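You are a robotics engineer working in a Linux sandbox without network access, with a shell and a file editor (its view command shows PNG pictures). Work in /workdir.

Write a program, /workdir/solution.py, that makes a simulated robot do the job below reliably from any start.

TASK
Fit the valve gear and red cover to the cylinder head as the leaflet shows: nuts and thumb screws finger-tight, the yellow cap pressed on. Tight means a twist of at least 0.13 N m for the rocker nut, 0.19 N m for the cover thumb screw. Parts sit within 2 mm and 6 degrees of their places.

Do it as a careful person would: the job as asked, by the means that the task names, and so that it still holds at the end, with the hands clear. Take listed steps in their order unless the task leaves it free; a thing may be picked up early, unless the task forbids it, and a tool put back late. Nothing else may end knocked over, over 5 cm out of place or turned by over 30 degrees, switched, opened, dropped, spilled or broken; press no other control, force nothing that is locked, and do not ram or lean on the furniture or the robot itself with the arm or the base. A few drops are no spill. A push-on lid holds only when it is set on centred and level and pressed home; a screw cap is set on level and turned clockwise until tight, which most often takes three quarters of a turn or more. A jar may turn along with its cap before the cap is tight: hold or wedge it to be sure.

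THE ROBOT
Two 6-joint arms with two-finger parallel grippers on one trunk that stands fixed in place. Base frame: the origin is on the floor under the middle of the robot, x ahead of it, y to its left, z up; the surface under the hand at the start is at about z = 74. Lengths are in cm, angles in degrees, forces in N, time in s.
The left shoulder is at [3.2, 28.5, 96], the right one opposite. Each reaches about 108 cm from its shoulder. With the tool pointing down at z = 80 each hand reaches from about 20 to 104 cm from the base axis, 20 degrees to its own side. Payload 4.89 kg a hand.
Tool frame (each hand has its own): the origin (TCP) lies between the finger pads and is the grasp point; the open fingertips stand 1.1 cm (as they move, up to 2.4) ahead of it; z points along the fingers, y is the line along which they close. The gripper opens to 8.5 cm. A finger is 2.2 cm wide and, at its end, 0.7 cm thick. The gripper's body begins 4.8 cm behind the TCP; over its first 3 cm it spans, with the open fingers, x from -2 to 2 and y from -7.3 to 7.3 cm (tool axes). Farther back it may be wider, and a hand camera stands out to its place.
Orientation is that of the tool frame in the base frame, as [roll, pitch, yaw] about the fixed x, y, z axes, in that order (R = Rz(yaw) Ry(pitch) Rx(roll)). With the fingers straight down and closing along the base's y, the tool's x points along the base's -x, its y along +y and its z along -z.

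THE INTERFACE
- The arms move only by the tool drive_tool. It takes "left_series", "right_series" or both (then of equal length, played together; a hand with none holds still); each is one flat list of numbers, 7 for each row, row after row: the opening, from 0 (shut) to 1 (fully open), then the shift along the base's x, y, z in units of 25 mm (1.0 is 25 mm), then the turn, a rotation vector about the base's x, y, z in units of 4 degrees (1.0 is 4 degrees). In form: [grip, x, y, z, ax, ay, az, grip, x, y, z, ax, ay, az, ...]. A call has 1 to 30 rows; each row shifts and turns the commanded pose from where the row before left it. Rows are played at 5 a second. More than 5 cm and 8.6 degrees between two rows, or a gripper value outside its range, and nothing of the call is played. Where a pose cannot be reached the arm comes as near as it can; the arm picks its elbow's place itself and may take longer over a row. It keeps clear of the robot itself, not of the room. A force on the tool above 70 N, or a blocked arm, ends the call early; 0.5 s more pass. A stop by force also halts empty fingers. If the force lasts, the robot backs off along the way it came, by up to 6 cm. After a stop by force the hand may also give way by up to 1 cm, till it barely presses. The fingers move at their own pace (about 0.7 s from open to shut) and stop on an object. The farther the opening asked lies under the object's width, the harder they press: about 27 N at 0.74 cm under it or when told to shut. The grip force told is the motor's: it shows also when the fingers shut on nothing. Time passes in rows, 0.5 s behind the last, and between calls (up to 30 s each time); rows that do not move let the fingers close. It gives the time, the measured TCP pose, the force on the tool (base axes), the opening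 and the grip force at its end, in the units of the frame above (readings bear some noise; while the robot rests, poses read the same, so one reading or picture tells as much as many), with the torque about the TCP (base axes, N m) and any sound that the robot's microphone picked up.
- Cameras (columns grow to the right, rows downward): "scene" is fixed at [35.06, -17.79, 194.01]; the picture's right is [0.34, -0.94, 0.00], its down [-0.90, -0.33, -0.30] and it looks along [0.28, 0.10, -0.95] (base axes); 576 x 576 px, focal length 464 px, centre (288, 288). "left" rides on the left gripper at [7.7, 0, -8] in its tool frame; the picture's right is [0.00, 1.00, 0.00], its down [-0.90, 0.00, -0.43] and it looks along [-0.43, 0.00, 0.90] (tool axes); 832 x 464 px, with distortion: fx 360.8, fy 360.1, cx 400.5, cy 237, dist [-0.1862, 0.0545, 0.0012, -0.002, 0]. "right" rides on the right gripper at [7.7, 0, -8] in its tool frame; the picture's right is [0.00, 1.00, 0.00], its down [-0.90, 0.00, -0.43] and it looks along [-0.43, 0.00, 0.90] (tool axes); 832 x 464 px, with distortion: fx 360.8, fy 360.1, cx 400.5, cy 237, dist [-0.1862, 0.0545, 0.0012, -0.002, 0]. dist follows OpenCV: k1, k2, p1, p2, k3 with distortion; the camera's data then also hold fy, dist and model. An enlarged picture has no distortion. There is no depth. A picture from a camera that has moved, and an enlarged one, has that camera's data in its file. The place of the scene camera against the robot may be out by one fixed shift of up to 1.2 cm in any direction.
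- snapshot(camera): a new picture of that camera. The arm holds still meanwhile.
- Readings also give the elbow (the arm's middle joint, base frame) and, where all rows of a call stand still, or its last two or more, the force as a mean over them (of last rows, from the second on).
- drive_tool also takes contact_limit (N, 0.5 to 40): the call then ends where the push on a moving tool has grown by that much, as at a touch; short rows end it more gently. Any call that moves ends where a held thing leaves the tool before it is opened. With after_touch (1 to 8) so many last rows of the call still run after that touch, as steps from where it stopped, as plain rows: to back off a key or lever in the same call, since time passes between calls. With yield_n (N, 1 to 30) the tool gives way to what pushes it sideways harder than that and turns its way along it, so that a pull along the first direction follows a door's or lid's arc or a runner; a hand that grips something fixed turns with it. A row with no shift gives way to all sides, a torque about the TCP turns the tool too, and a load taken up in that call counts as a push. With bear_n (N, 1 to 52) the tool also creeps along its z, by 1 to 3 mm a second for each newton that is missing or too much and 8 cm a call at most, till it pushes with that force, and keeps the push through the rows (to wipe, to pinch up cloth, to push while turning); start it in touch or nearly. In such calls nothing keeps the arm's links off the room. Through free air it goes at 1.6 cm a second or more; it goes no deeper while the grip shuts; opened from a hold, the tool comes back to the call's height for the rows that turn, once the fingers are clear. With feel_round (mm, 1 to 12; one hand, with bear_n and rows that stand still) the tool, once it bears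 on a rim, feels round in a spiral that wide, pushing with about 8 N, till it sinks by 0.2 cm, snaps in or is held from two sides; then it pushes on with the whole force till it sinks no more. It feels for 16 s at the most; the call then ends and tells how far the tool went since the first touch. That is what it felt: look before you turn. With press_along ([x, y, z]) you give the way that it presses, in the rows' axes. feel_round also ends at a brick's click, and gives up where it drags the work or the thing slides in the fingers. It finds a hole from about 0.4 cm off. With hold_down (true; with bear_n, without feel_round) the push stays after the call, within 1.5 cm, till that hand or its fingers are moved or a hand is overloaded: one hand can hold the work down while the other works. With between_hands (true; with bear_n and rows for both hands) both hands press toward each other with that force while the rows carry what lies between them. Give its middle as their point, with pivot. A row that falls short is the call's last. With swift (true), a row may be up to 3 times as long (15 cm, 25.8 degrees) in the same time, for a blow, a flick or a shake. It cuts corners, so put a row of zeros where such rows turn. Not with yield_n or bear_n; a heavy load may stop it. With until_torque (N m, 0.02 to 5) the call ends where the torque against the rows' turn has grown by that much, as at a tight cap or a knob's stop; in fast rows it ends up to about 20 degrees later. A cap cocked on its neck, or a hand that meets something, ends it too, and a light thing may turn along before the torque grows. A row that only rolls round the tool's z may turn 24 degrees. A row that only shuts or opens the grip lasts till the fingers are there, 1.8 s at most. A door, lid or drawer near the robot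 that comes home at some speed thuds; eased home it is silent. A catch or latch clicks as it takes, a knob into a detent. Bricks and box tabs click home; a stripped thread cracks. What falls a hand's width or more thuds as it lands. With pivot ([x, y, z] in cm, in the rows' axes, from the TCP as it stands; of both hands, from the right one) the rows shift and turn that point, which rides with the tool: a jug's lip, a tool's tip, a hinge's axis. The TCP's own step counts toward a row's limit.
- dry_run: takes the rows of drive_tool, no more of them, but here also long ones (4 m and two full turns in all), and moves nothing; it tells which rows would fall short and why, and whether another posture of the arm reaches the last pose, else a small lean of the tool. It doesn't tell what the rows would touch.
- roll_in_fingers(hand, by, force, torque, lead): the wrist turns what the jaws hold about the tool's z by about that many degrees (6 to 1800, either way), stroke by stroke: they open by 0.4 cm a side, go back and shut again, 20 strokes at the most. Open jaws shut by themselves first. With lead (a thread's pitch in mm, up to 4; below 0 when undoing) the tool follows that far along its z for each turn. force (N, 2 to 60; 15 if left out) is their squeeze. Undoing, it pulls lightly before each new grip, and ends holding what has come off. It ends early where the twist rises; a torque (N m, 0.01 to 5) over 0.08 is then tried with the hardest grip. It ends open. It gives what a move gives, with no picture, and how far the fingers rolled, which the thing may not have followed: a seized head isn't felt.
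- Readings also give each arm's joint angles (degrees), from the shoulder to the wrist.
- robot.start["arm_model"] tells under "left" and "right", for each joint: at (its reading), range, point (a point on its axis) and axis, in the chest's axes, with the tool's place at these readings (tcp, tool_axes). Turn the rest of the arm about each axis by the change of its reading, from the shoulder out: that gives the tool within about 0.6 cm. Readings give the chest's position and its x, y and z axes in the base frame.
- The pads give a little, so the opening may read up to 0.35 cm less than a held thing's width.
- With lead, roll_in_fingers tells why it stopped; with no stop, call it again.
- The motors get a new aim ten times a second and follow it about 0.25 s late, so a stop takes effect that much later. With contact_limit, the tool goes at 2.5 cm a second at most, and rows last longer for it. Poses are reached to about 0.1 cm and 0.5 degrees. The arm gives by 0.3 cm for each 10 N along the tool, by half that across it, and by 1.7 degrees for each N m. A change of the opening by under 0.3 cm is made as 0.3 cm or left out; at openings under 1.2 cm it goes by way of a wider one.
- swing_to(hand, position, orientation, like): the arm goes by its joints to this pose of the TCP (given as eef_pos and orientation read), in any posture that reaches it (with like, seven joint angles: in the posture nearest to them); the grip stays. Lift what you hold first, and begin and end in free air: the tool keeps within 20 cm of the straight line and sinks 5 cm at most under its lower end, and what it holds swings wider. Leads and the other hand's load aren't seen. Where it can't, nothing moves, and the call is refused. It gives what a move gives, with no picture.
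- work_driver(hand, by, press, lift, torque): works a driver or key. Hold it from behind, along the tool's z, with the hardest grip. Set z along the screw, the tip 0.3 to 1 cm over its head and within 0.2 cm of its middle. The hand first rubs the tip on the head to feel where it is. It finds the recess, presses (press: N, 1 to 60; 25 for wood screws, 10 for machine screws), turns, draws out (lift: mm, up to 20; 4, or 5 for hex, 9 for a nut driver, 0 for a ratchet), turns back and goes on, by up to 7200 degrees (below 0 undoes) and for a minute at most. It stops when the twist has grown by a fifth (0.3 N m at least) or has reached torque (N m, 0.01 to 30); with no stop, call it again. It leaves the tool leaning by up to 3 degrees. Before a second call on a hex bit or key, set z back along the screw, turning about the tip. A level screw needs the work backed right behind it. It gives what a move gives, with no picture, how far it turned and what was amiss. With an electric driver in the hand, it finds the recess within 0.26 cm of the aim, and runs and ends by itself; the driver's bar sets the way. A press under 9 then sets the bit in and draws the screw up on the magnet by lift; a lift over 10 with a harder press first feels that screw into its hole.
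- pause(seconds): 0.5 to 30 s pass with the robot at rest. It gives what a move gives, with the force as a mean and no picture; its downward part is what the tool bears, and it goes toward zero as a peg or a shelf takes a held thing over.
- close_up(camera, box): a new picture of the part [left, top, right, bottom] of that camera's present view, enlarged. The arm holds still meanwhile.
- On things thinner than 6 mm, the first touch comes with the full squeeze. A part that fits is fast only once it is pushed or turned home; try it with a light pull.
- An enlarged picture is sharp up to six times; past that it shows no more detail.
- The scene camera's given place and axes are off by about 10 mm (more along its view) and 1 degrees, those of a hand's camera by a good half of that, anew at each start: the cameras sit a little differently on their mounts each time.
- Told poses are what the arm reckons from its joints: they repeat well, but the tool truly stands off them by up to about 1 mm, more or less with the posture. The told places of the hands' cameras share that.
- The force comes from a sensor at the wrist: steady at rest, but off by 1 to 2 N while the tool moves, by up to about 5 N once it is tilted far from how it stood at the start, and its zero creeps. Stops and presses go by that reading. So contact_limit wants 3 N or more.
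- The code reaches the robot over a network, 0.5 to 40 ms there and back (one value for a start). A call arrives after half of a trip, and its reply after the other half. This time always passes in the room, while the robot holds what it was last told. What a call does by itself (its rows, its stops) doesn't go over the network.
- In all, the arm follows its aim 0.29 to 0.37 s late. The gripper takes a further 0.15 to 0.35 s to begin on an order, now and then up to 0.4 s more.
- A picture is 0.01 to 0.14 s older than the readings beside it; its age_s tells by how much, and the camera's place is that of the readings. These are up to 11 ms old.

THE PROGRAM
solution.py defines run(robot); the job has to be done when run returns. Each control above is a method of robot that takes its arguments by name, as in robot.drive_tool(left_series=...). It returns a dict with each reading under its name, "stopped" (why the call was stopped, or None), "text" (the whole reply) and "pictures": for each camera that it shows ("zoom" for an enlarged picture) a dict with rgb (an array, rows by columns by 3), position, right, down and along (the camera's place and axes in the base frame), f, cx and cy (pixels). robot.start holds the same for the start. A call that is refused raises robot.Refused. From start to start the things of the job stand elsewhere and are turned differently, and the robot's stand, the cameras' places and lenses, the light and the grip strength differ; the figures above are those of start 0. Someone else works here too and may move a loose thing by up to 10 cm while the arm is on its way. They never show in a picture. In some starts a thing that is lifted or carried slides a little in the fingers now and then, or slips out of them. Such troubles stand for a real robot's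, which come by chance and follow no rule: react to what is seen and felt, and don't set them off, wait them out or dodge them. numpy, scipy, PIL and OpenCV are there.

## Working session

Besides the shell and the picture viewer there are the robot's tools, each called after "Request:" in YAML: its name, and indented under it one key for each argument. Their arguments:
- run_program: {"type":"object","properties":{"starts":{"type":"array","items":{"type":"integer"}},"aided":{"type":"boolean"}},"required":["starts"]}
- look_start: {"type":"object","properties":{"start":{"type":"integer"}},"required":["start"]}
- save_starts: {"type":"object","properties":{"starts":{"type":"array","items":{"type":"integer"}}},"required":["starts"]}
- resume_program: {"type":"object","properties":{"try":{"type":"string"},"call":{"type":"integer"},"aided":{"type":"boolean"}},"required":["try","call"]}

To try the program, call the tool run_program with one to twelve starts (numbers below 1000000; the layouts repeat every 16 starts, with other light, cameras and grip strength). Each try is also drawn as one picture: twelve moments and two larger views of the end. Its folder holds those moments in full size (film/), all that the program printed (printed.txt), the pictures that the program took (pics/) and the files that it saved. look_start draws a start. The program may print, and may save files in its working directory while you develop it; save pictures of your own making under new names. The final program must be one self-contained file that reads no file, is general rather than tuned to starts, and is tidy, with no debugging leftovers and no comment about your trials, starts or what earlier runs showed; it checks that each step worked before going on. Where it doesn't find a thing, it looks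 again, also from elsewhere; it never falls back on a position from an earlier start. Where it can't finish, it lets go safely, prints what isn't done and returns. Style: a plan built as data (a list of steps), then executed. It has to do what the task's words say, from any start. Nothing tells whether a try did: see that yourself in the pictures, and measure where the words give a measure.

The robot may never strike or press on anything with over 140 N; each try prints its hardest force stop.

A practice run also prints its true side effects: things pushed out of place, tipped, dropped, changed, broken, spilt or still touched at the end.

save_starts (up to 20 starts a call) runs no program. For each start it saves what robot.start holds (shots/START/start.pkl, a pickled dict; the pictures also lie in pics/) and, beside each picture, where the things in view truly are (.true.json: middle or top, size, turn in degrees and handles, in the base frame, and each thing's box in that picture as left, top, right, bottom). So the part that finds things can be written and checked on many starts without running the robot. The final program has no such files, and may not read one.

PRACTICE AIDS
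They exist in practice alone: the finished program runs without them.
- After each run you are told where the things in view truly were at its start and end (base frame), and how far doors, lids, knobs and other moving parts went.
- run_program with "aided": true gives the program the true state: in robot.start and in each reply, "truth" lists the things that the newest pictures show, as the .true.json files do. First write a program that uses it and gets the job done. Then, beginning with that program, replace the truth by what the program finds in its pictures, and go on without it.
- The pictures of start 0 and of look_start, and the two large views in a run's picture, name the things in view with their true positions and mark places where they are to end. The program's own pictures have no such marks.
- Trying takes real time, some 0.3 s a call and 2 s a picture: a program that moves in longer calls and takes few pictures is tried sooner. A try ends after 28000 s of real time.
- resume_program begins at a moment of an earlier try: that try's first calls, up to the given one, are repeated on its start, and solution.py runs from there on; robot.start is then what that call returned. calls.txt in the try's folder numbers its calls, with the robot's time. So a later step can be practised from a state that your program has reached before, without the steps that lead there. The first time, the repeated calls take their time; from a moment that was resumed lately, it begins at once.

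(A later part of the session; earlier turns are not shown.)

```bash
cd /workdir && cat src/30_vision* src/40_arm*
```

```text
# ---------------------------------------------------------------- seeing
# Places and directions in a picture are complex numbers, column + i row.

class Photo:
    """The pixels of a picture, and the edges and colours in them."""

    def __init__(self, rgb, grain):
        self.rgb, self.grain = np.asarray(rgb), grain

    def level(self, pixels):
        """The picture shrunk by about so many pixels: the factor, its log colours, its edge directions."""
        return self.shrunk(2 ** (max(0, round(2 * np.log2(pixels))) / 2))

    @lru_cache(maxsize=10)
    def shrunk(self, shrink):
        small = cv2.resize(self.rgb, None, fx=1 / shrink, fy=1 / shrink, interpolation=cv2.INTER_AREA)
        logs = np.log(cv2.GaussianBlur(small.astype(np.float32), (0, 0), 0.7) + 25)
        across, down = (cv2.Scharr(logs, -1, *order, scale=1 / 32) for order in ((1, 0), (0, 1)))
        xx, yy, xy = (cv2.GaussianBlur(cv2.transform(part, np.full((1, 3), 1 / 3)), (0, 0), 0.8)
                      for part in (across * across, down * down, across * down))
        return shrink, logs, (xx - yy + 2j * xy) / (xx + yy + 0.025 ** 2)

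    def chroma(self):
        """Red and blue against green, as logarithms."""
        logs = np.log(cv2.GaussianBlur(self.rgb.astype(np.float32), (0, 0), self.grain) + 5)
        return logs[..., ::2] - logs[..., 1:2]

    @lru_cache(maxsize=24)
    def tints(self, mat):
        """The tint of each pixel, judged against the chroma of the mat."""
        red, blue = (self.chroma() - np.float32(mat)).transpose(2, 0, 1)
        kinds = [(red > 0.6) & (blue > -0.3), red - blue > 0.38, (blue > 0.35) | (red < -0.3), red + 0.5 * blue > 0.1]
        tints = np.select(kinds, [RED, WARM, OTHER, GREY], MAT).astype(np.uint8)
        green = cv2.GaussianBlur(self.rgb[..., 1], (0, 0), self.grain)
        tints[(tints == GREY) & (green < 0.7 * np.median(green))] |= DARK
        tints[(tints <= GREY) & (green > 205)] = GREY | WARM        # glaring steel or brass looks white
        return tints

    def edge_offsets(self, places, normals, reach):
        """How far along each normal the best edge lies within reach pixels, and how clear it is."""
        shrink, logs, _ = self.level(reach / 5)
        steps = np.arange(-np.ceil(reach / shrink) - 1, np.ceil(reach / shrink) + 1.1, 0.5)
        probes = ((places + 0.5 + 0.5j) / shrink - 0.5 - 0.5j)[:, None] + steps * normals[:, None]
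        profile = sum(cv2.remap(logs, strip.real.astype(np.float32), strip.imag.astype(np.float32),
                                cv2.INTER_LINEAR, borderMode=cv2.BORDER_REPLICATE)
                      for strip in (probes + 1j * side * normals[:, None] for side in (-2, 0, 2))) / 3
        slope = np.linalg.norm(np.diff(np.exp(profile / 2), axis=1), axis=2)
        slope, steps = slope[:, 1:] + slope[:, :-1], steps[1:-1]
        before, here, after = slope[:, :-2], slope[:, 1:-1], slope[:, 2:]
        merit = here * ((here >= before) & (here > after)) * np.exp(-(steps[1:-1] * shrink / reach) ** 2)
        best = np.arange(len(places)), merit.argmax(1)
        vertex = 0.25 * (before - after)[best] / np.minimum((before - 2 * here + after)[best], -1e-6)
        return (steps[1:-1][best[1]] + np.clip(vertex, -0.5, 0.5)) * shrink, np.clip(merit[best] / 0.5, 0, 1) ** 2


class View:
    """An undistorted picture from a hand's camera, of the whole bench or close."""

    def __init__(self, picture, arm, close):
        self.arm, self.close, self.photo = arm, close, Photo(picture["rgb"], max(1, picture["f"] / 800))
        self.f, self.centre = picture["f"], complex(picture["cx"], picture["cy"])
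        axes = Rotation.from_matrix(np.c_[picture["right"], picture["down"], picture["along"]])
        self.tool = Pose(arm.pose.p, axes.as_matrix() @ CAMERA.R.T)
        self.depths = np.zeros(np.array(self.photo.rgb.shape[:2]) // 2, np.float32)      # only what is nearer counts
        self.depths[2:-2, 2:-2] = np.inf
        self.hide(Thing(fingers(round(arm.opening, 1)), self.tool), 0.08)

    def hide(self, thing, margin):
        """Leave a thing, and all that is behind it, out of account."""
        rows, columns = self.depths.shape
        for corners, normals, offsets in thing.moved(self.camera.inverse() @ thing.pose).solids:
            if corners[:, 2].max() > 1:
                around = (corners[:, None] + margin * BALL).reshape(-1, 3)
                places = (self.f * around[:, :2] / np.maximum(around[:, 2:], 0.1) + (self.centre.real, self.centre.imag)) / 2
                (left, top), (right, bottom) = np.clip([places.min(0), places.max(0) + 2], 0, (columns, rows)).astype(int)
                pixels = 2 * (np.arange(left, right) + 1j * np.arange(top, bottom)[:, None]) + 0.5 + 0.5j - self.centre
                rays = np.dstack([pixels.real / self.f, pixels.imag / self.f, np.ones(pixels.shape)])
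                patch = self.depths[top:bottom, left:right]
                np.minimum(patch, entry(np.zeros(3), rays, normals, offsets - margin), out=patch)

    def without(self, things, margin=0.25):
        view = copy(self)
        view.depths = self.depths.copy()
        for thing in things:
            view.hide(thing, margin)
        return view

    @property
    def camera(self):
        return self.tool @ self.arm.mount

    def project(self, points):
        """Where points lie in the picture, and whether they show there."""
        x, y, depth = np.moveaxis(self.camera.inverse() @ points, -1, 0)
        places = self.f * (x + 1j * y) / np.maximum(depth, 1) + self.centre
        return places, (depth > 1) & (depth < lookup(self.depths, places / 2))

    def trace(self, edges, axes, origins, camera=None):
        """Places, normals and weights (0 if hidden) of a shape's edges, a row for each origin; and px per cm."""
        camera = (camera or self.camera).inverse()
        edges = edges.astype(np.float32)
        points, tangents, face, wall = (edges[:, k:k + 3] @ (camera.R @ axes).T.astype(np.float32) for k in (0, 3, 6, 9))
        origins = (camera @ origins).astype(np.float32)
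        x, y, depth = (origins[:, k, None] + points[:, k] for k in range(3))
        depth = np.maximum(depth, 1)
        rays = (x + 1j * y) / depth
        along = tangents[:, 0] + 1j * tangents[:, 1] - rays * tangents[:, 2]
        length = np.abs(along) + 1e-9
        normals = along / length * np.exp(1j * (edges[:, 13] - np.pi / 2)).astype(np.complex64)
        scale = np.float32(self.f) / depth
        places = np.float32(self.f) * rays + np.complex64(self.centre) + edges[:, 12] * scale * normals
        facing = np.minimum(*(origins @ normal.T + (points * normal).sum(1) for normal in (face, wall))) < -0.15 * depth
        facing |= edges[:, 12] > 0
        return places, normals, length * (facing & (length > 0.15) & (depth < lookup(self.depths, places / 2))), scale

    def mat_chroma(self):
        """The commonest colour on the bench in front of the robot."""
        places, shown = self.project(grid(span(45, 80, 0.5), span(-35, 35, 0.5), [TABLE]))
        counts, *bins = np.histogram2d(*lookup(self.photo.chroma(), places[shown]).T, bins=[np.arange(-0.6, 0.6, 0.01)] * 2)
        peak = np.unravel_index(cv2.GaussianBlur(counts, (0, 0), 3).argmax(), counts.shape)
        return tuple(axis[index] + 0.005 for axis, index in zip(bins, peak))

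    def tints(self, points):
        """The tint that shows at each point; 0 where it is hidden."""
        places, shown = self.project(points)
        return lookup(self.photo.tints(self.arm.mat), places) * shown


def lookup(image, places):
    rows = np.clip(places.imag + 0.5, 0, image.shape[0] - 1).astype(np.int32)
    columns = np.clip(places.real + 0.5, 0, image.shape[1] - 1).astype(np.int32)
    return image[rows, columns]


def match(views, shape, turns, spots, blur):
    """How well a shape agrees with the views, for each turn with its mark at each spot.

    Gives the agreement of the edges and that of the worst matched tint, both from 0 to 1.
    The tints count only from afar, and for the shape's usual rest.
    """
    edges = np.zeros((3, len(turns), len(spots)), np.float32)
    tints = np.zeros((len(shape.tints), 2, len(turns), len(spots)), np.int16)
    for view in views:
        shown = np.any([view.project(spots + 0.6 * shape.radius * side)[1] for side in (0 * X, X, Y, Z, -X, -Y)], 0)
        if not shown.any():
            continue
        depth = np.median((view.camera.inverse() @ spots[shown])[:, 2])
        shrink, _, directions = view.photo.level(blur * view.f / max(depth, 1) / 1.2)
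        for chunk, (k, axes) in product(np.array_split(np.flatnonzero(shown), 1 + shown.sum() // 1500), enumerate(turns)):
            origins = spots[chunk] - shape.mark * axes[:, 2]
            places, normals, weights, _ = view.trace(shape.edges, axes, origins)
            found = lookup(directions, (places + 0.5 + 0.5j) / shrink - 0.5 - 0.5j)
            edges[:, k, chunk] += ((found * normals.conj() ** 2).real * weights).sum(1), weights.sum(1), (weights > 0).sum(1)
            usual = abs(angle_between(axes[:, 2], Z) - shape.rests[0]) < 5
            for sums, (tint, probes) in zip(tints, shape.tints.items() if usual and not view.close else ()):
                seen = view.tints(origins[:, None] + probes @ axes.T)
                sums[:, k, chunk] += (seen & tint > 0).sum(1), (seen > 0).sum(1)
    expected = 0.3 * len(shape.edges) * max(1, 0.8 * sum(view.close for view in views))
    return edges[0] / (edges[1] + 1e-9) * np.minimum(1, edges[2] / expected), ((tints[:, 0] + np.float32(0.1)) / (tints[:, 1] + np.float32(0.1))).min(0)


def refine(views, thing, spread, reaches, frame=np.eye(3), mount_spread=(0,) * 6):
    """Fit a thing to the edges in the views; reaches (cm) are the searches from coarse to fine.

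    The spread (3 shifts and 3 turns about its mark, in the axes of the frame) says how far it
    may lie from its present pose. With a mount_spread the camera's mount is fitted too, and kept.
    """
    spread = np.r_[spread, mount_spread]
    free, state = np.flatnonzero(spread), np.zeros(12)

    def placed(values):
        return thing.pose.turned(turn(frame @ values[3:6]), thing.point).shifted(frame @ values[:3])

    def traced(values):
        pose, remount = placed(values), Pose(values[6:9], turn(values[9:]))
        return [[part[0] for part in view.trace(thing.shape.edges, pose.R, pose.p[None], view.camera @ remount)]
                for view in views]

    for reach in reaches:
        here, nudged = traced(state), [traced(state + 0.02 * np.eye(12)[k]) for k in free]
        slopes, offsets, weights, widths = [], [], [], []
        for index, (view, (places, normals, lengths, scale)) in enumerate(zip(views, here)):
            if not (visible := lengths > 0).any():
                continue
            places, normals, scale = places[visible], normals[visible], scale[visible]
            pixels = max(reach * scale.mean(), 2.0)
            offset, weight = view.photo.edge_offsets(places, normals, pixels)
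            moves = np.array([other[index][0][visible] - places for other in nudged]) / 0.02
            slopes.append(((moves * normals.conj()).real / scale).T)
            offsets.append(offset / scale)
            weights.append(weight / (0.025 ** 2 + (0.6 / scale) ** 2) / np.sqrt(len(places)))
            widths.append(pixels / scale)
        if not slopes:
            break
        slopes, offsets, weights, widths = map(np.concatenate, (slopes, offsets, weights, widths))
        change = np.zeros(len(free))
        for share in (1, 0.5, 0.33, 0.33):
            trust = weights / (1 + ((offsets - slopes @ change) / (share * widths)) ** 2) ** 2
            change = np.linalg.solve(slopes.T @ (slopes * trust[:, None]) + np.diag(spread[free] ** -2.0),
                                     slopes.T @ (trust * offsets) - state[free] / spread[free] ** 2)
        state[free] += change
    views[0].arm.mount @= Pose(state[6:9], turn(state[9:]))
    return thing.moved(placed(state))


def sketch(shape, count):
    """The shape with at most so many edge samples."""
    return replace(shape, edges=shape.edges[np.unique(np.linspace(0, len(shape.edges) - 1, count).astype(int))])


def yaw_step(shape, step):
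    """The turn that moves the shape's ends by about one step."""
    return min(15, np.degrees(1.3 * step / shape.radius))


def best_poses(views, shape, turns, spots, step, most):
    """The best few matches among the turns and spots, well apart from each other."""
    edges, tints = match(views, sketch(shape, 90), turns, spots, 0.6 * step)
    scores = edges * (0.3 + 0.7 * tints)
    best, found = scores.max(0), []
    for _ in range(most):
        index = best.argmax()
        axes = turns[scores[:, index].argmax()]
        found.append(Thing(shape, Pose(spots[index] - shape.mark * axes[:, 2], axes), best[index]))
        best[np.linalg.norm(spots - spots[index], axis=1) < 3.5 * step] = -1
    return found


def tint_share(views, tint, points):
    """The share of the views of each point that show this tint there; nan where there is none."""
    seen = np.array([view.tints(points) for view in views])
    with np.errstate(invalid="ignore"):
        return (seen & tint > 0).sum(0) / (seen > 0).sum(0)


def tinted(views, shape, area, step):
    """Those points of an area of the table over which the views show the first tint of a shape."""
    xs, ys = (span(*ends, step) for ends in area)
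    points = grid(xs, ys, [TABLE])
    shares = tint_share(views, next(iter(shape.tints)), points + (shape.lying(shape.rests[0])[0].point[2] - TABLE) * Z)
    return points[gaussian_filter(np.nan_to_num(shares).reshape(len(xs), len(ys)), 1.8).ravel() > 0.27]


def search(views, shape, tilt, points, step, most, obstacles=Obstacles([])):
    """The best few matches for a shape that lies with this tilt, its mark over one of these points of a floor."""
    samples, limit = shape.lying(tilt), min(shape.swing, 180 if tilt % 180 else shape.symmetry / 2)
    turns = [turn(yaw * Z) @ sample.pose.R for sample in samples for yaw in span(-limit, limit, yaw_step(shape, step))]
    spots = points + (samples[0].point[2] - TABLE) * Z
    spots = spots[obstacles.gaps(spots) > 0]
    return best_poses(views, shape, turns, spots, step, most) if len(spots) else []


def scan(views, thing, step, width, yaws, most, heights=(0,)):
    """The best few matches on a grid round a thing, up to so many steps away in place and in yaw."""
    limit = thing.shape.symmetry / 2 if abs(thing.pose.axis[2]) > 0.99 else 180
    angles = yaw_step(thing.shape, step) * np.arange(-yaws, yaws + 1)
    turns = [turn(angle * Z) @ thing.pose.R for angle in angles if abs(angle) <= limit]
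    offsets = step * np.arange(-width, width + 1)
    return best_poses(views, thing.shape, turns, thing.point + grid(offsets, offsets, heights), step, most)


def home_in(views, thing, step, finest, width=3, heights=(0,)):
    """Better a match on ever finer grids around it."""
    while step >= finest:
        thing = scan(views, thing, step, width, 2, 1, heights)[0]
        step, width, heights = step / 2, 3, np.divide(heights, 2)
    return thing


def fit_mount(views, head):
    """Fit the camera's mount and the head's pose to where each view by itself puts the head."""
    arm, marks, sightings = views[0].arm, box((-6, 6), (-12, 12), (0, 3)), []
    for view in views:
        own = home_in([view], head, 0.4, 0.2, 10, (-1.2, 0, 1.2))
        own = refine([view], own, (1, 1, 1, 2, 2, 2), (0.4, 0.3, 0.2, 0.1))
        if judge([view], own)[0] > 0.4:
            sightings.append((view, view.project(own.pose @ marks)[0]))
    if len(sightings) < 5:
        return False

    def misfit(values):
        arm.mount = CAMERA @ Pose(values[:3], turn(values[3:6]))
        head.pose = Pose(values[6:9], turn(values[9] * Z))
        errors = [(view.project(head.pose @ marks)[0] - places) * 250 / view.f for view, places in sightings]
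        return np.r_[np.concatenate(errors).view(float), values[:6]]

    misfit(least_squares(misfit, np.r_[np.zeros(6), head.pose.p, head.pose.yaw], loss="soft_l1").x)
    head.pose = refine(views, head, (1, 1, 1, 0, 0, 2), (0.2, 0.1, 0.06, 0.04, 0.04), mount_spread=(1,) * 6).pose
    return np.median([judge([view], head)[0] for view in views]) > 0.55


def judge(views, thing, blur=0.05):
    """How well a thing's edges and tints agree with the views."""
    return [part[0, 0] for part in match(views, thing.shape, [thing.pose.R], thing.point[None], blur)]


# ---------------------------------------------------------------- the arms

CAMERA = Pose((7.7, 0, -8), turn(-25.5 * Y) @ turn(90 * Z))     # as mounted, in the tool frame
PICTURE = np.array([832, 464])
FULL_OPENING = 8.5


class Arm:
    """One arm with its gripper and its camera."""

    TOOL, WRIST, OFFSET, REACH = 24.2, 10.0, 13.4, 81.3

    def __init__(self, robot, side):
        self.robot, self.side = robot, side
        self.sign = 1 if side == "left" else -1
        chest = Pose(robot.start["chest position"], np.array(robot.start["chest axes"]).T)
        self.shoulder = chest @ robot.start["arm_model"][side]["point"][0]
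        self.mount = CAMERA
        self.mat = None                 # the mat's colour in this camera
        self.read(robot.start, retake=True)
        self.asked = min(self.opening, FULL_OPENING)
        self.load = None                # what the hand holds, placed in the tool frame
        self.pinch = None               # where it holds that
        self.balked = []                # poses that it would not take, to keep clear of the robot itself

    @property
    def held(self):
        """The load, placed in the base frame."""
        return self.load.moved(self.pose @ self.load.pose)

    def read(self, reply, retake=False):
        """Note the readings of a reply; retake if the call has chosen its own last pose."""
        turned = Rotation.from_euler("xyz", reply[self.side + "_orientation"], degrees=True)
        self.pose = Pose(reply[self.side + "_eef_pos"], turned.as_matrix())
        self.opening = reply[self.side + "_grip_width"]
        self.stopped = reply["stopped"] or ""
        self.heard = reply["text"].partition("heard:")[2].partition("\n")[0]
        retake = retake or np.linalg.norm(turn_vector(self.pose.R @ self.aim.R.T)) > 0.6
        self.aim = self.pose if retake else Pose(self.pose.p, self.aim.R)

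    # ---- kinematics

    def wrist(self, p, axis):
        """The centres of the three wrist joints, from the tool back, for a TCP and a tool axis."""
        last = p - self.TOOL * axis
        x, y, _ = last - self.shoulder
        heading = np.arctan2(y, x) + self.sign * np.arcsin(min(1, self.OFFSET / np.hypot(x, y)))
        across = np.array([-np.sin(heading), np.cos(heading), 0])
        middle = last - self.WRIST * unit(np.cross(axis, across))
        return last, middle, middle + self.sign * self.OFFSET * across

    def roll(self, pose):
        """The angle of the last joint."""
        last, middle, _ = self.wrist(pose.p, pose.axis)
        x, y, _ = (last - middle) @ pose.R
        return np.degrees(np.arctan2(-y, -x))

    def rolled(self, p, axis, roll):
        """The pose with this TCP, tool axis and angle of the last joint."""
        last, middle, _ = self.wrist(p, axis)
        x = turn(-roll * axis) @ unit(middle - last)
        return Pose(p, np.c_[x, np.cross(axis, x), axis])

    def slack(self, pose):
        """How much farther the arm could stretch; below 0 if it cannot take this pose."""
        _, middle, first = self.wrist(pose.p, pose.axis)
        if abs(self.roll(pose)) > 170 or abs(unit(first - middle) @ pose.axis) > 0.92:
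            return -1.0
        stretch = np.linalg.norm(first - self.shoulder)
        return min(self.REACH - stretch, stretch - 20)

    def body(self, pose, skin_points):
        """Points all over the gripper and the wrist."""
        return np.vstack([pose @ skin_points] + [joint + 7 * BALL for joint in self.wrist(pose.p, pose.axis)])

    def between(self, a, b, step):
        """Poses along the straight way from a to b that keep the last joint within its range."""
        rolls = np.array([self.roll(a), self.roll(b)])
        swing = np.hypot(rolls[1] - rolls[0], angle_between(a.axis, b.axis))
        swing = max(swing, np.linalg.norm(turn_vector(b.R @ a.R.T)))
        distance = np.linalg.norm(b.p - a.p)
        count = max(1, int(np.ceil(max(distance / step, (swing + min(swing, 1.5 * distance)) / 7.5))))
        shares = np.arange(1, count + 1) / count
        if swing < 1:
            return [Pose(a.p + share * (b.p - a.p), b.R) for share in shares]
        return [self.rolled(a.p + share * (b.p - a.p), unit(a.axis + share * (b.axis - a.axis)),
                            rolls @ (1 - share, share)) for share in shares]

    # ---- motion

    def drive(self, poses, **options):
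        """Go through the poses, one a row. Tells whether the arm got to the end."""
        for first in range(0, len(poses), 30):
            rows, before = [], self.aim if first == 0 else poses[first - 1]
            for pose in poses[first:first + 30]:
                rows += [self.asked / FULL_OPENING, *(pose.p - before.p) / 2.5, *turn_vector(pose.R @ before.R.T) / 4]
                before = pose
            reply = self.robot.drive_tool(**{self.side + "_series": [float(value) for value in rows]}, **options)
            self.aim = before
            self.read(reply, retake=bool(reply["stopped"]) or "bear_n" in options)
            if self.load and (self.opening < 0.55 * self.pinch.width or "left the tool" in self.stopped):
                dropped, self.load = self.load, None
                raise Trouble(f"the {dropped.shape.name} slipped out of the {self.side} hand")
            if self.stopped:
                return False
        return True

    def move(self, goal, step=4.0, rest=0, **options):
        """Go straight to a pose, step cm a row, and stand still there for some rows."""
        goal = Pose(self.aim.p + np.round(goal.p - self.aim.p, 1), goal.R)
        return self.drive(self.between(self.aim, goal, step) + [goal] * rest, **options)

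    def go(self, goal, step=4.0, rest=2, **options):
        """Move through free air."""
        if not self.move(goal, step, rest, **options) or np.linalg.norm(self.pose.p - goal.p) > 1:
            self.balked += [] if self.stopped else [goal]
            raise Trouble(f"the {self.side} arm did not get through ({self.stopped or 'out of reach'})")

    def trim(self, goal):
        """Take out what is left of the hand's distance from a pose."""
        for _ in range(3):
            if np.abs(goal.p - self.pose.p)[:2].max() > 0.06 or np.linalg.norm(turn_vector(goal.R @ self.aim.R.T)) > 0.4:
                self.go(goal, 1.0)

    def feel_down(self, height, step=0.2):
        """Lower the TCP toward a height; tells whether the hand or its load touched something."""
        return not self.move(self.aim.raised(height - self.aim.p[2]), step, contact_limit=5)

    def bear(self, force, seconds, **options):
        """Press straight down, and ease off again. Gives what was heard."""
        self.drive([self.aim] * round(5 * seconds), bear_n=force, press_along=[0.0, 0.0, -1.0], **options)
        heard = self.heard
        if not self.stopped:
            self.move(self.aim.raised(0.6 + 0.04 * force), 0.4, rest=3)
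        return heard

    def set_opening(self, opening):
        self.asked = float(np.clip(opening, 0, FULL_OPENING))
        self.drive([self.aim])

    def close_on(self, pinch):
        """Shut the fingers, and open them again if they have not met something of the right width."""
        self.pinch = pinch
        self.set_opening(0)
        found = abs(self.opening - pinch.width) < 0.35
        if not found:
            self.set_opening(max(self.opening + 0.9, pinch.opening))
        return found

    def roll_by(self, angle, **options):
        """Turn what is between the fingers, stroke by stroke. Gives how far they rolled."""
        reply = self.robot.roll_in_fingers(hand=self.side, by=angle, **options)
        self.read(reply, retake=True)
        self.asked = self.opening
        return reply["fingers rolled"]

    # ---- camera

    def aimed(self, point, distance, axes):
        """The pose with these tool axes from which the camera sees the point, clear of the fingers."""
        sight = (Pose(R=axes) @ self.mount) @ (distance * unit(Z - 0.15 * Y))
        return Pose(point - sight, axes)

    def look(self, point=None, size=None):
        """A picture of so many cm around a point, or of all that the camera sees above the fingers."""
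        corners = np.array([90, 0, 710, 346])
        if point is not None:
            x, y, depth = (self.pose @ self.mount).inverse() @ point
            square = (x * x + y * y) / depth ** 2
            centre = 360.5 * np.array([x, y]) / depth * (1 - 0.186 * square + 0.0545 * square ** 2) + (400.5, 237)
            half = PICTURE / 2 * np.clip(360.5 * size / depth / PICTURE[1], 1 / 6, 1)
            centre = np.clip(centre, half, PICTURE - half)
            corners = np.r_[centre - half, centre + half]
        reply = self.robot.close_up(camera=self.side, box=[float(value) for value in corners])
        return View(reply["pictures"]["zoom"], self, close=point is not None)

    def look_at(self, thing, margin=1.5):
        return self.look(thing.middle, np.linalg.norm(np.ptp(thing.corners, axis=0)) + 2 * margin)
```

```bash
cd /workdir && cat src/50_bench* src/60_robot*
```

```text
# ---------------------------------------------------------------- what stands on the bench

CELL = 0.25
ROWS, COLUMNS = span(28, 110, CELL), span(-70, 70, CELL)
CELLS = grid(ROWS, COLUMNS, [TABLE])
NEAR = ((28, 104), (-60, 60))       # where parts are sought
STOCK = {LEAFLET: 1, COVER: 1, BLOCK: 1, PUSHROD: 4, CAP: 1, ROCKER: 4, SCREW: 2, COLLAR: 4, NUT: 4}
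PARTS = (CAP, ROCKER, SCREW, COLLAR, NUT, PUSHROD)


def patches(marked, width, rim=0.0):
    """The cells of each patch of marked cells that is at least so wide, with a rim round it; the largest first."""
    image = marked.reshape(len(ROWS), len(COLUMNS)).astype(np.uint8)
    image = cv2.morphologyEx(image, cv2.MORPH_OPEN, np.ones([round(width / CELL)] * 2))
    count, labels = cv2.connectedComponents(cv2.dilate(image, np.ones([1 + round(2 * rim / CELL)] * 2)))
    return sorted((CELLS[labels.ravel() == label] for label in range(1, count)), key=len, reverse=True)


def enclosing(cells):
    """The centre, the size and the yaw of the smallest rectangle round some cells."""
    return cv2.minAreaRect(cells[:, :2].astype(np.float32))


def likeness(views, thing):
    """About 1 for a thing that is there, under 0.6 for one that is not."""
    edges, tints = judge(views, thing, 0.06 if views[0].close else 0.1)
    return edges / thing.shape.fair * min(1, 1.6 * tints)


def settle(views, thing, step, width=3):
    """Fit the place and the yaw of a rough match closely, and score it."""
    thing = refine(views, home_in(views, thing, step, 0.06, width), (0.3, 0.3, 0, 0, 0, 5), (0.2, 0.12, 0.08))
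    return replace(thing, score=likeness(views, thing))


class Bench:
    """What is known of the bench: its outline, and the things on it."""

    def __init__(self):
        self.head = None
        self.things = []
        self.outline = None
        self.doubted = []               # finds that may not lie as they seemed to from afar

    def others(self, *without):
        return [thing for thing in self.things if thing not in without]

    def obstacles(self, *without):
        return Obstacles(self.others(*without))

    def loose(self, shape):
        return [thing for thing in self.things if thing.shape is shape and not thing.seat]

    def lacking(self, shape):
        return STOCK[shape] - sum(thing.shape is shape for thing in self.things)

    def doubts(self, find):
        return sum(old.shape is find.shape and np.linalg.norm(old.point - find.point) < 2 for old in self.doubted)

    def burdened(self, thing):
        """Whether another part leans on this thing or lies across it."""
        return any(other.propped and (not thing.propped or other.point[2] > thing.point[2])
                   and Obstacles([thing]).gaps(other.skin).min() < 0.4
                   for shape in PARTS for other in self.loose(shape) if other is not thing and other.tilt > 1)

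    @property
    def work(self):
        """What the next part goes onto: the head, or the cover once that is on."""
        return next((thing for thing in self.things if thing.shape is COVER and thing.seat), self.head)

    def place_work(self, pose):
        self.head.pose = pose
        for thing in self.things:
            if thing.seat:
                thing.pose = pose @ thing.seat

    def inside(self, points):
        """How far points lie within the outline of the mat."""
        return -(points[:, :2] @ self.outline[:, :2].T + self.outline[:, 2]).max(1)

    def admit(self, views, finds, least):
        """Add the finds that score at least so well, the best first, but none that a better one accounts for."""
        for find in sorted(finds, key=lambda thing: -thing.score):
            double = any(np.linalg.norm(old.point - find.point) < 0.85 * pinch.width
                         for old in self.loose(find.shape) for pinch in find.shape.pinches[:1])
            if (find.score > least and self.lacking(find.shape) and not double
                    and self.obstacles().gaps(find.corners).min() > -0.6 and likeness(views, find) > 0.7 * least):
                self.things.append(find)
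                views[:] = [view.without([find]) for view in views]

    def discover(self, views, shapes, least):
        """Add the lacking things of these shapes that lie on the mat in their usual way."""
        bare, finds = [view.without(self.things) for view in views], []
        for shape in filter(self.lacking, shapes):
            step = np.clip(shape.radius / 18, 0.25, 0.9)
            points = tinted(bare, shape, NEAR, step)
            for guess in search(bare, shape, shape.rests[0], points[self.inside(points) > 0], step,
                                2 * self.lacking(shape) + 3, self.obstacles()):
                if not self.doubts(guess):
                    finds.append(settle(bare, guess, step / 2))
        self.admit(bare, finds, least)

    def hiding_places(self, views):
        """Where which parts may lie: where something unknown covers the mat, and on top of the work."""
        bare = [view.without(self.things) for view in views]
        covered = (tint_share(bare, MAT, CELLS + 0.5 * Z) < 0.55) & (self.inside(CELLS) > 0.5)
        unknown = [patch for patch in patches(covered, 0.5, 0.5) if np.abs(patch[:, 1]).max() < NEAR[1][1]
                   and np.mean(tint_share(bare, RED, patch + 0.5 * Z) > 0.5) < 0.15]
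        top, slender = self.work.shape.solids[0][:, 2].max(), PUSHROD if self.work is self.head else SCREW
        tops = [(self.work.pose @ grid(span(-x, x, CELL), side * span(0, y, CELL), [top]), shapes) for side in (-1, 1)
                for x, y, shapes in ((6, 11.5, (CAP, ROCKER, COLLAR, NUT)), (4.2, 9.8, [slender]))]     # the rim looks like rods
        return [(patch, PARTS) for patch in unknown[:5]] + tops

    def recognise(self, views, place, shape):
        """How close views may show a part at a place, however it lies; one that leans is sought by its foot."""
        guesses, finds, obstacles = [], [], self.obstacles()
        for tilt in (*shape.rests, *shape.leans):
            model = replace(shape, mark=0.5) if tilt in shape.leans and tilt < 90 else shape
            guesses += [home_in(views, guess, CELL / 2, CELL / 2, 2) for guess in search(views, model, tilt, place, CELL, 2, obstacles)]
        guesses = sorted(guesses, key=lambda thing: -thing.score)[:8]
        if shape is ROCKER:                     # it looks much the same with its ends or its faces swapped
            guesses += [guess.moved(guess.pose.turned(turn(180 * axis), guess.pose @ (0.6, 0, 0.7)))
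                        for guess in guesses[:4] for axis in guess.pose.R.T]
        for guess in guesses:
            free = replace(refine(views, guess, (0.5, 0.5, 0.1, 8, 8, 8), (0.5, 0.3, 0.2, 0.12, 0.08, 0.06)), shape=shape)
            for find in [free] if free.propped else [refine(views, free.toppled(), (0.2, 0.2, 0, 0, 0, 3), (0.12, 0.06))]:
                if abs(find.corners[:, 2].min() - place[0, 2]) < 0.4 and Obstacles([find]).gaps(place + 0.5 * Z).min() < 0.2:
                    afloat = find.propped and obstacles.gaps(find.skin).min() > 0.6
                    finds.append(replace(find, score=likeness(views, find) - 0.1 * (afloat + self.doubts(find))))
        tint, probes = next(iter(shape.tints.items()))
        return [find for find in finds if np.nan_to_num(tint_share(views, tint, find.pose @ probes)).mean() >= shape.tinge]

    def discover_rods(self, views):
        """Add the pushrods that stand in the holes of their block."""
        rods = [Thing(PUSHROD, block.pose @ Pose((0, y, 0.6))) for block in self.loose(BLOCK) for y in BLOCK_HOLES]
        for rod in rods:
            rod.score = judge(views, rod, 0.1)[0]
        rods.sort(key=lambda rod: -rod.score)
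        self.things += [rod for rod in rods[:self.lacking(PUSHROD)] if rod.score > 0.19]

    def add_clutter(self, views, width, height, apart):
        """Note as boxes whatever else covers the mat, so far apart from known things and their shadows."""
        covered = tint_share([view.without(self.things) for view in views], MAT, CELLS) < 0.3
        for patch in patches(covered & (self.inside(CELLS) > 1) & (self.obstacles().gaps(CELLS, 9) > apart), width):
            centre, size, yaw = enclosing(patch)
            solid = box(*((-side / 2 - 0.5, side / 2 + 0.5) for side in size), (0, height))
            self.things.append(Thing(Shape("clutter", None, [solid], {}), Pose((*centre, TABLE), turn(yaw * Z))))

    def take_stock(self, views):
        """Find all that is not yet fitted anew, the big things first."""
        self.things = [thing for thing in self.things if thing.seat or thing.shape in (HEAD, LEAFLET)]
        mat = np.vstack(patches(tint_share(views, MAT, CELLS) > 0.5, 7))
        self.outline = ConvexHull(cv2.boxPoints(enclosing(mat))).equations
        for shape in (LEAFLET, COVER, BLOCK):
            self.discover(views, [shape], 0.62)
        self.discover_rods(views)
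        self.add_clutter(views, 5, 14, 1)
        self.discover(views, PARTS, 0.85)


# ---------------------------------------------------------------- moving about and looking round

OVERVIEWS = ((54, 24, -25), (54, 5, 0), (44, 14, 0), (64, 14, -10))          # x, y and yaw, for the left arm
CALIBRATION_VIEWS = (                                                        # yaw, tilt, distance, sideways
    (0, 0, 34, 0), (0, 0, 28, 10), (0, -25, 26, 0), (0, 0, 26, -10), (35, 10, 28, 0), (80, -15, 26, 7), (125, 0, 24, 0),
    (60, 20, 30, -7), (0, 0, 21, 0), (-45, 20, 24, 0), (-90, 0, 34, -8), (-135, -10, 26, 5), (-175, 0, 22, 0))
SURVEYS = (                                                                  # x, y, yaw, tilt, distance
    ((46, 12, 0, 15, 40), (46, 38, 0, 15, 40), (68, 38, 0, 15, 40), (68, 12, 0, 15, 40), (88, 12, 0, 8, 40), (88, 38, 0, 8, 40)),
    ((46, 6, 20, 5, 34), (46, 32, -20, 5, 34), (64, 44, -40, 10, 34), (62, 16, 60, 15, 34), (76, 4, 30, 25, 34),
     (80, 26, -30, 20, 34), (92, 20, 0, 0, 40), (90, 44, 0, 0, 40)))


class Scout:
    """Moves the arms about the bench, clear of all that is known, and finds things."""

    def __init__(self, robot):
        self.robot = robot
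        self.arms = [Arm(robot, "left"), Arm(robot, "right")]
        self.bench = Bench()
        self.surveys = 0

    # ---- travel

    def clearance(self, arm, margin=1.5):
        """A test of whether the hand and its load stand clear in a pose."""
        obstacles, points = self.bench.obstacles(), gripper_skin(round(max(arm.opening, arm.asked), 1))
        if arm.load:
            points = np.vstack([points, arm.load.skin])

        def clear(pose):
            body = arm.body(pose, points)
            return arm.slack(pose) >= 0 and body[:, 2].min() > TABLE + margin and obstacles.gaps(body).min() > margin
        return clear

    def low_way(self, arm, goal):
        """The first part of the way to a high goal: it rises only where it must, so a load cannot fall far."""
        clear, poses = self.clearance(arm), [arm.aim]
        ahead = 3 * unit((goal.p - arm.aim.p) * (1, 1, 0) + 1e-9)
        while poses[-1].p[2] < goal.p[2] - 2 and arm.slack(poses[-1].raised(2)) >= 0:
            level = arm.between(poses[-1], goal.raised(poses[-1].p[2] - goal.p[2]), 2.0)
            poses += takewhile(lambda pose: clear(pose) and clear(pose.shifted(ahead)), level)
            poses.append(poses[-1].raised(2 * (arm.slack(poses[-1].raised(2)) >= 0)))
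        return poses[1:]

    def route(self, arm, goal):
        """The lowest way up, across and down to the goal that keeps the hand and its load clear."""
        clear = self.clearance(arm)

        def climb(pose, height):
            """Straight up as far as the arm reaches, and the rest of the way toward the shoulder."""
            top = pose
            while top.p[2] < height - 0.05 and arm.slack(top.raised(min(1, height - top.p[2]))) >= 0:
                top = top.raised(min(1, height - top.p[2]))
            inner = top.raised(height - top.p[2])
            for _ in range(20):
                if arm.slack(inner) < 0:
                    inner = inner.shifted(unit((arm.shoulder - inner.p) * (1, 1, 0)))
            return top, inner

        for extra in span(0, 30, 2):
            height = max(arm.aim.p[2], goal.p[2]) + extra
            stops = [*climb(arm.aim, height), *climb(goal, height)[::-1]]
            if all(clear(pose) for a, b in zip(stops, stops[1:]) for pose in arm.between(a, b, 2.0)):
                return stops
        raise Trouble(f"the {arm.side} arm finds no clear way")

    def travel(self, arm, goal):
        """Take a hand to a pose in free air. The other arm makes room first."""
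        for other in self.arms:
            if other is not arm and np.linalg.norm(other.pose.p - self.parking(other).p) > 2:
                self.follow(other, self.parking(other))
        self.follow(arm, goal)

    def follow(self, arm, goal):
        if arm.load and not arm.drive(self.low_way(arm, goal)):
            raise Trouble(f"the {arm.side} arm did not get through ({arm.stopped})")
        for stop in self.route(arm, goal) + [goal]:
            if stop.p[2] < min(arm.aim.p[2] - 1, 92):
                arm.go(stop, step=1.0, contact_limit=10)
            elif np.linalg.norm(stop.p - arm.aim.p) > 0.15 or not np.allclose(stop.R, arm.aim.R, atol=0.002):
                arm.go(stop, step=3.0 if arm.load else 4.5)

    @staticmethod
    def parking(arm):
        return Pose((42, 56 * arm.sign, 110), pointing_down(0))

    def can_stand(self, arm, pose, margin=2.5):
        body = arm.body(pose, gripper_skin(FULL_OPENING))
        return arm.slack(pose) > 0.5 and self.bench.obstacles().gaps(body).min() > margin

    # ---- finding the head, and calibrating on it

    def find_head(self):
        for (x, y, yaw), arm in product(OVERVIEWS, self.arms):
            self.travel(arm, Pose((x, y * arm.sign, 114), pointing_down(yaw * arm.sign)))
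            view = arm.look()
            arm.mat = view.mat_chroma()
            guesses = search([view], HEAD, 0, tinted([view], HEAD, ((45, 92), (-30, 30)), 0.6), 0.6, 8)
            head = max((home_in([view], guess, 0.3, 0.15, 5) for guess in guesses), key=lambda thing: thing.score)
            head = refine([view], head, (1, 1, 0.7, 0, 0, 3), (0.4, 0.3, 0.2))
            if judge([view], head, 0.15)[0] > 0.45:
                self.bench.head = head
                self.bench.things.append(head)
                return
        raise Trouble("the cylinder head was not found")

    def calibrate(self, arm):
        """Find how the camera sits on the hand, from views of the head from all sides."""
        head = self.bench.head
        for farther in (0, 4):
            arm.mount, views = CAMERA, []
            for yaw, tilt, distance, sideways in CALIBRATION_VIEWS:
                axes = pointing_down(yaw * arm.sign, tilt)
                pose = arm.aimed(head.point + Z + sideways * arm.sign * axes[:, 1], distance + farther, axes)
                if self.can_stand(arm, pose):
                    self.travel(arm, pose)
                    views.append(arm.look(head.point + Z, 17))
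                    if arm.mat is None:
                        arm.mat = arm.look().mat_chroma()
            if views and fit_mount(views, head):
                return
        raise Trouble(f"the {arm.side} camera could not be calibrated")

    # ---- finding the parts

    def lookout(self, arm, point, yaw, tilt, distance):
        """A pose high over the bench from which the camera sees a point, leaning outward if need be."""
        for less in range(0, 60, 4):
            pose = arm.aimed(point, distance + less / 4, pointing_down(yaw, tilt - less))
            pose = pose.raised(max(0, (98 if self.bench.loose(LEAFLET) else 104) - pose.p[2]))
            if self.can_stand(arm, pose):
                return pose
        return None

    def survey(self):
        """Look over the whole bench with both cameras, from other places than last time."""
        views = []
        for arm in sorted(self.arms, key=lambda arm: abs(arm.pose.p[1])):
            arm.set_opening(FULL_OPENING)
            for x, y, yaw, tilt, distance in SURVEYS[self.surveys % len(SURVEYS)]:
                if pose := self.lookout(arm, np.array([x, y * arm.sign, TABLE]), yaw * arm.sign, tilt, distance):
                    self.travel(arm, pose)
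                    views.append(arm.look())
        self.surveys += 1
        self.bench.take_stock(views)
        self.seek_tumbled(self.bench.hiding_places(views))
        self.bench.add_clutter(views, 0.75, 2, 3)

    def seek_tumbled(self, places):
        """Look closely for lacking parts that have tumbled or lean on something; weak finds wait for better ones."""
        weak = []
        for place, shapes in places:
            shapes = list(filter(self.bench.lacking, shapes))
            views = self.look_round(place, shapes) if shapes else []
            if len(views) > 1:
                finds = [find for shape in shapes for find in self.bench.recognise(views, place, shape)]
                self.bench.admit(views, finds, 0.85)
                weak += [(find, views) for find in finds]
        for find, views in sorted(weak, key=lambda pair: -pair[0].score):
            self.bench.admit(views, [find], 0.6)

    def look_round(self, place, shapes):
        """Views of a place from all sides that leave room for these shapes, without what is known."""
        point = (place.min(0) + place.max(0)) / 2 + Z
        size = max(np.ptp(place, axis=0).max() + 4, *(2.2 * shape.radius for shape in shapes))
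        arm, views = max(self.arms, key=lambda arm: arm.sign * point[1]), []
        for yaw in (110, 20, -70, -160):
            if pose := self.lookout(arm, point, yaw * arm.sign, -4, 32):
                self.travel(arm, pose)
                views.append(arm.look(point, size).without(self.bench.things, 0.1))
        return views

    def get_ready(self):
        """Find the head, calibrate both cameras on it, and find the parts."""
        self.find_head()
        for arm in self.arms:
            self.calibrate(arm)
        while self.surveys < 3 and any(self.bench.lacking(shape) for shape in STOCK):
            self.survey()
```

```bash
cd /workdir && cat src/70_planning*
```

```text
# ---------------------------------------------------------------- choosing how to hold and place a thing

LOOK = 8.0          # the height over a grasp from which a thing is first looked at
HOVER = 0.3         # allows for the fingers' sweep as they open over the mat


def grasps(thing, fitting):
    """Ways to pinch a thing as it lies that keep the fingertips off its support: pinch, tool pose and drawback.

    For fitting, a thing is held by its first pinch, as near to the middle of the pads as may be,
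    with its foot in sight of the camera.
    """
    corners, pinches = thing.corners, thing.shape.pinches
    floor = max(TABLE, corners[:, 2].min())
    for pinch in pinches[:1] if fitting else pinches:
        point, drawback = thing.pose @ pinch.point, (pinch is not pinches[0]) + abs(pinch.skew) / 25
        for closing in pinch.closings @ thing.pose.R.T:
            room = min(pinch.drop, point[2] - floor - 0.15 - (pinch.width / 2 + 1.1) * abs(closing[2]))
            for tilt in range(-48, 49, 8) if abs(closing[2]) < 0.6 else ():
                axis = turn(tilt * closing) @ unit(closing * closing[2] - Z)
                across = np.cross(closing, axis)
                depths = {aside: min(pinch.drop, (room - (1.1 - aside) * abs(across[2])) / -axis[2])
                          for aside in (0, 0.35, 0.7, 0.9, -0.7)}       # toward the lower corner of the pads
                best = next((aside for aside in depths if depths[aside] > 0.5 * pinch.drop), 0.9)
                for aside in [best] if fitting else {best, 0, 0.7, -0.7}:
                    back = finger_reach(pinch.width) - min(depths[aside], pinch.past)
                    tool = Pose(point + np.copysign(1, across[2]) * aside * across - back * axis, np.c_[across, closing, axis])
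                    in_hand = (tool.inverse() @ corners).min(0)
                    if depths[aside] > 0.15 and in_hand[2] > -4.3 and not (fitting and (tool.inverse() @ thing.pose.p)[0] < -1.5):
                        yield pinch, tool, drawback + (aside != best)


def spins(shape, pose, step=15):
    """The poses in which a shape looks the same as in this one."""
    return [pose @ Pose(R=turn(angle * Z)) for angle in range(0, 360, shape.symmetry or step)]


def hovering(shape, poses):
    return [goal.raised(HOVER) for pose in poses for goal in spins(shape, pose, 30)]


def lean(tool):
    return angle_between(tool.axis, -Z)


def off_table(tool, opening):
    heights = gripper_skin(opening) @ tool.R[2] + tool.p[2] - TABLE
    return heights.min() > 0.05 and heights[-len(HAND_SKIN):].min() > 0.9


def strain(arm, tool):
    """How awkward a pose is for an arm; infinite if it cannot get there from above."""
    slack = min(arm.slack(tool), arm.slack(tool.raised(LOOK)))
    if slack < 0.7 or any(np.linalg.norm(pose.p - tool.p) < 12 and np.linalg.norm(turn_vector(pose.R @ tool.R.T)) < 25
                          for pose in arm.balked):
        return np.inf
    return (max(0, 1 - slack / 4) + (lean(tool) / 30) ** 2 + (tool.R[2, 1] / 0.25) ** 2 + (arm.roll(tool) / 130) ** 2
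            + max(0, -arm.sign * tool.p[1] / 25) ** 2)


def crowding(arm, tool, opening, obstacles):
    """How near the hand comes to other things; infinite if it would touch them."""
    body = arm.body(tool, gripper_skin(opening))
    hand = body[len(gripper_skin(opening)) - len(HAND_SKIN):]
    gap = min(obstacles.gaps(body, 1.5).min(), obstacles.gaps(hand, 2.0).min() - 0.5, hand[:, 2].min() - TABLE - 0.8)
    return np.inf if gap < 0.1 or body[:, 2].min() < TABLE + 0.05 else 1.5 * (1 - gap / 1.5) ** 2


def best_placing(arm, load, pinch, goals, steepest, obstacles, bound=np.inf):
    """The cost and the goal that suit a load best; the goal is None if none costs under bound."""
    tools, best = [(goal @ load.inverse(), goal) for goal in goals if -goal.R[2] @ load.R[2] > np.cos(np.radians(steepest))], None
    options = [(strain(arm, tool), tool, goal) for tool, goal in tools if off_table(tool, pinch.opening)]
    for cost, tool, goal in sorted(options, key=lambda option: option[0]):
        if cost >= bound:
            break
        cost += crowding(arm, tool, pinch.opening, obstacles)
        if cost < bound:
            bound, best = cost, goal
    return bound, best


@dataclass
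class Way:
    """A way to pick up a thing."""
    arm: Arm
    thing: Thing
    pinch: Pinch
    tool: Pose

    @property
    def load(self):
        """How the thing will sit in the closed fingers."""
        return self.tool.inverse() @ self.thing.pose @ Pose(R=turn(self.pinch.skew * Z))


def best_way(arms, thing, goals, steepest, obstacles, fitting):
    """The easiest way to take a thing so that it can be set down at one of the goals, or None."""
    ups, options = np.reshape([goal.R[2] for goal in goals], (-1, 3)), []
    for (pinch, tool, drawback), arm in product(grasps(thing, fitting), arms):
        way = Way(arm, thing, pinch, tool)
        if np.any(-ups @ way.load.R[2] > np.cos(np.radians(steepest))) and off_table(tool, pinch.opening):
            options.append((strain(arm, tool) + drawback, way))
    bound, best = np.inf, None
    for cost, way in sorted(options, key=lambda option: option[0]):
        if cost >= bound:
            break
        cost += crowding(way.arm, way.tool, way.pinch.opening, obstacles)
        if cost < bound:
            eyes = [(way.tool.raised(height) @ way.arm.mount).p for height in (LOOK, 2)]
            cost += sum(2.0 for eye in eyes if not obstacles.in_sight(thing.point, eye))
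            placing, goal = best_placing(way.arm, way.load, way.pinch, goals, steepest, obstacles, bound - cost)
            if goal:
                bound, best = cost + placing, way
    return best


def release_tilts(thing):
    """The tilts with which a thing may be let go, the best first; it drops the last bit into a rest."""
    rests = thing.shape.rests[:thing.shape.rests.index(thing.rest) + 1]
    return [rest + short * np.sign(thing.tilt - rest)
            for rest in rests for short in (0, 22) if short <= abs(thing.tilt - rest)]


def free_poses(bench, thing, tilt):
    """Poses with this tilt in which a thing can be left on a roomy patch of the mat, within easy reach."""
    spots, obstacles = grid(span(40, 70, 2), span(-44, 44, 2), [TABLE]), bench.obstacles(thing)
    room = np.minimum(obstacles.gaps(spots, 16), bench.inside(spots))
    distance = np.linalg.norm(spots - thing.point, axis=1)
    merit = np.minimum(room, 8 + 0.5 * thing.shape.radius) - 0.02 * distance - 3 * (distance < 10)
    poses = []
    for _ in range(3):
        spot = spots[merit.argmax()]
        merit[np.linalg.norm(spots - spot, axis=1) < 8] = -np.inf
        for sample, yaw in product(thing.shape.lying(tilt), range(0, 360, 30)):
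            left = sample.moved(sample.pose.turned(turn(yaw * Z), sample.middle).shifted((spot - sample.middle) * (1, 1, 0)))
            if min(obstacles.gaps(left.skin).min(), bench.inside(left.corners).min()) > 1:
                poses.append(left.pose)
    return poses
```

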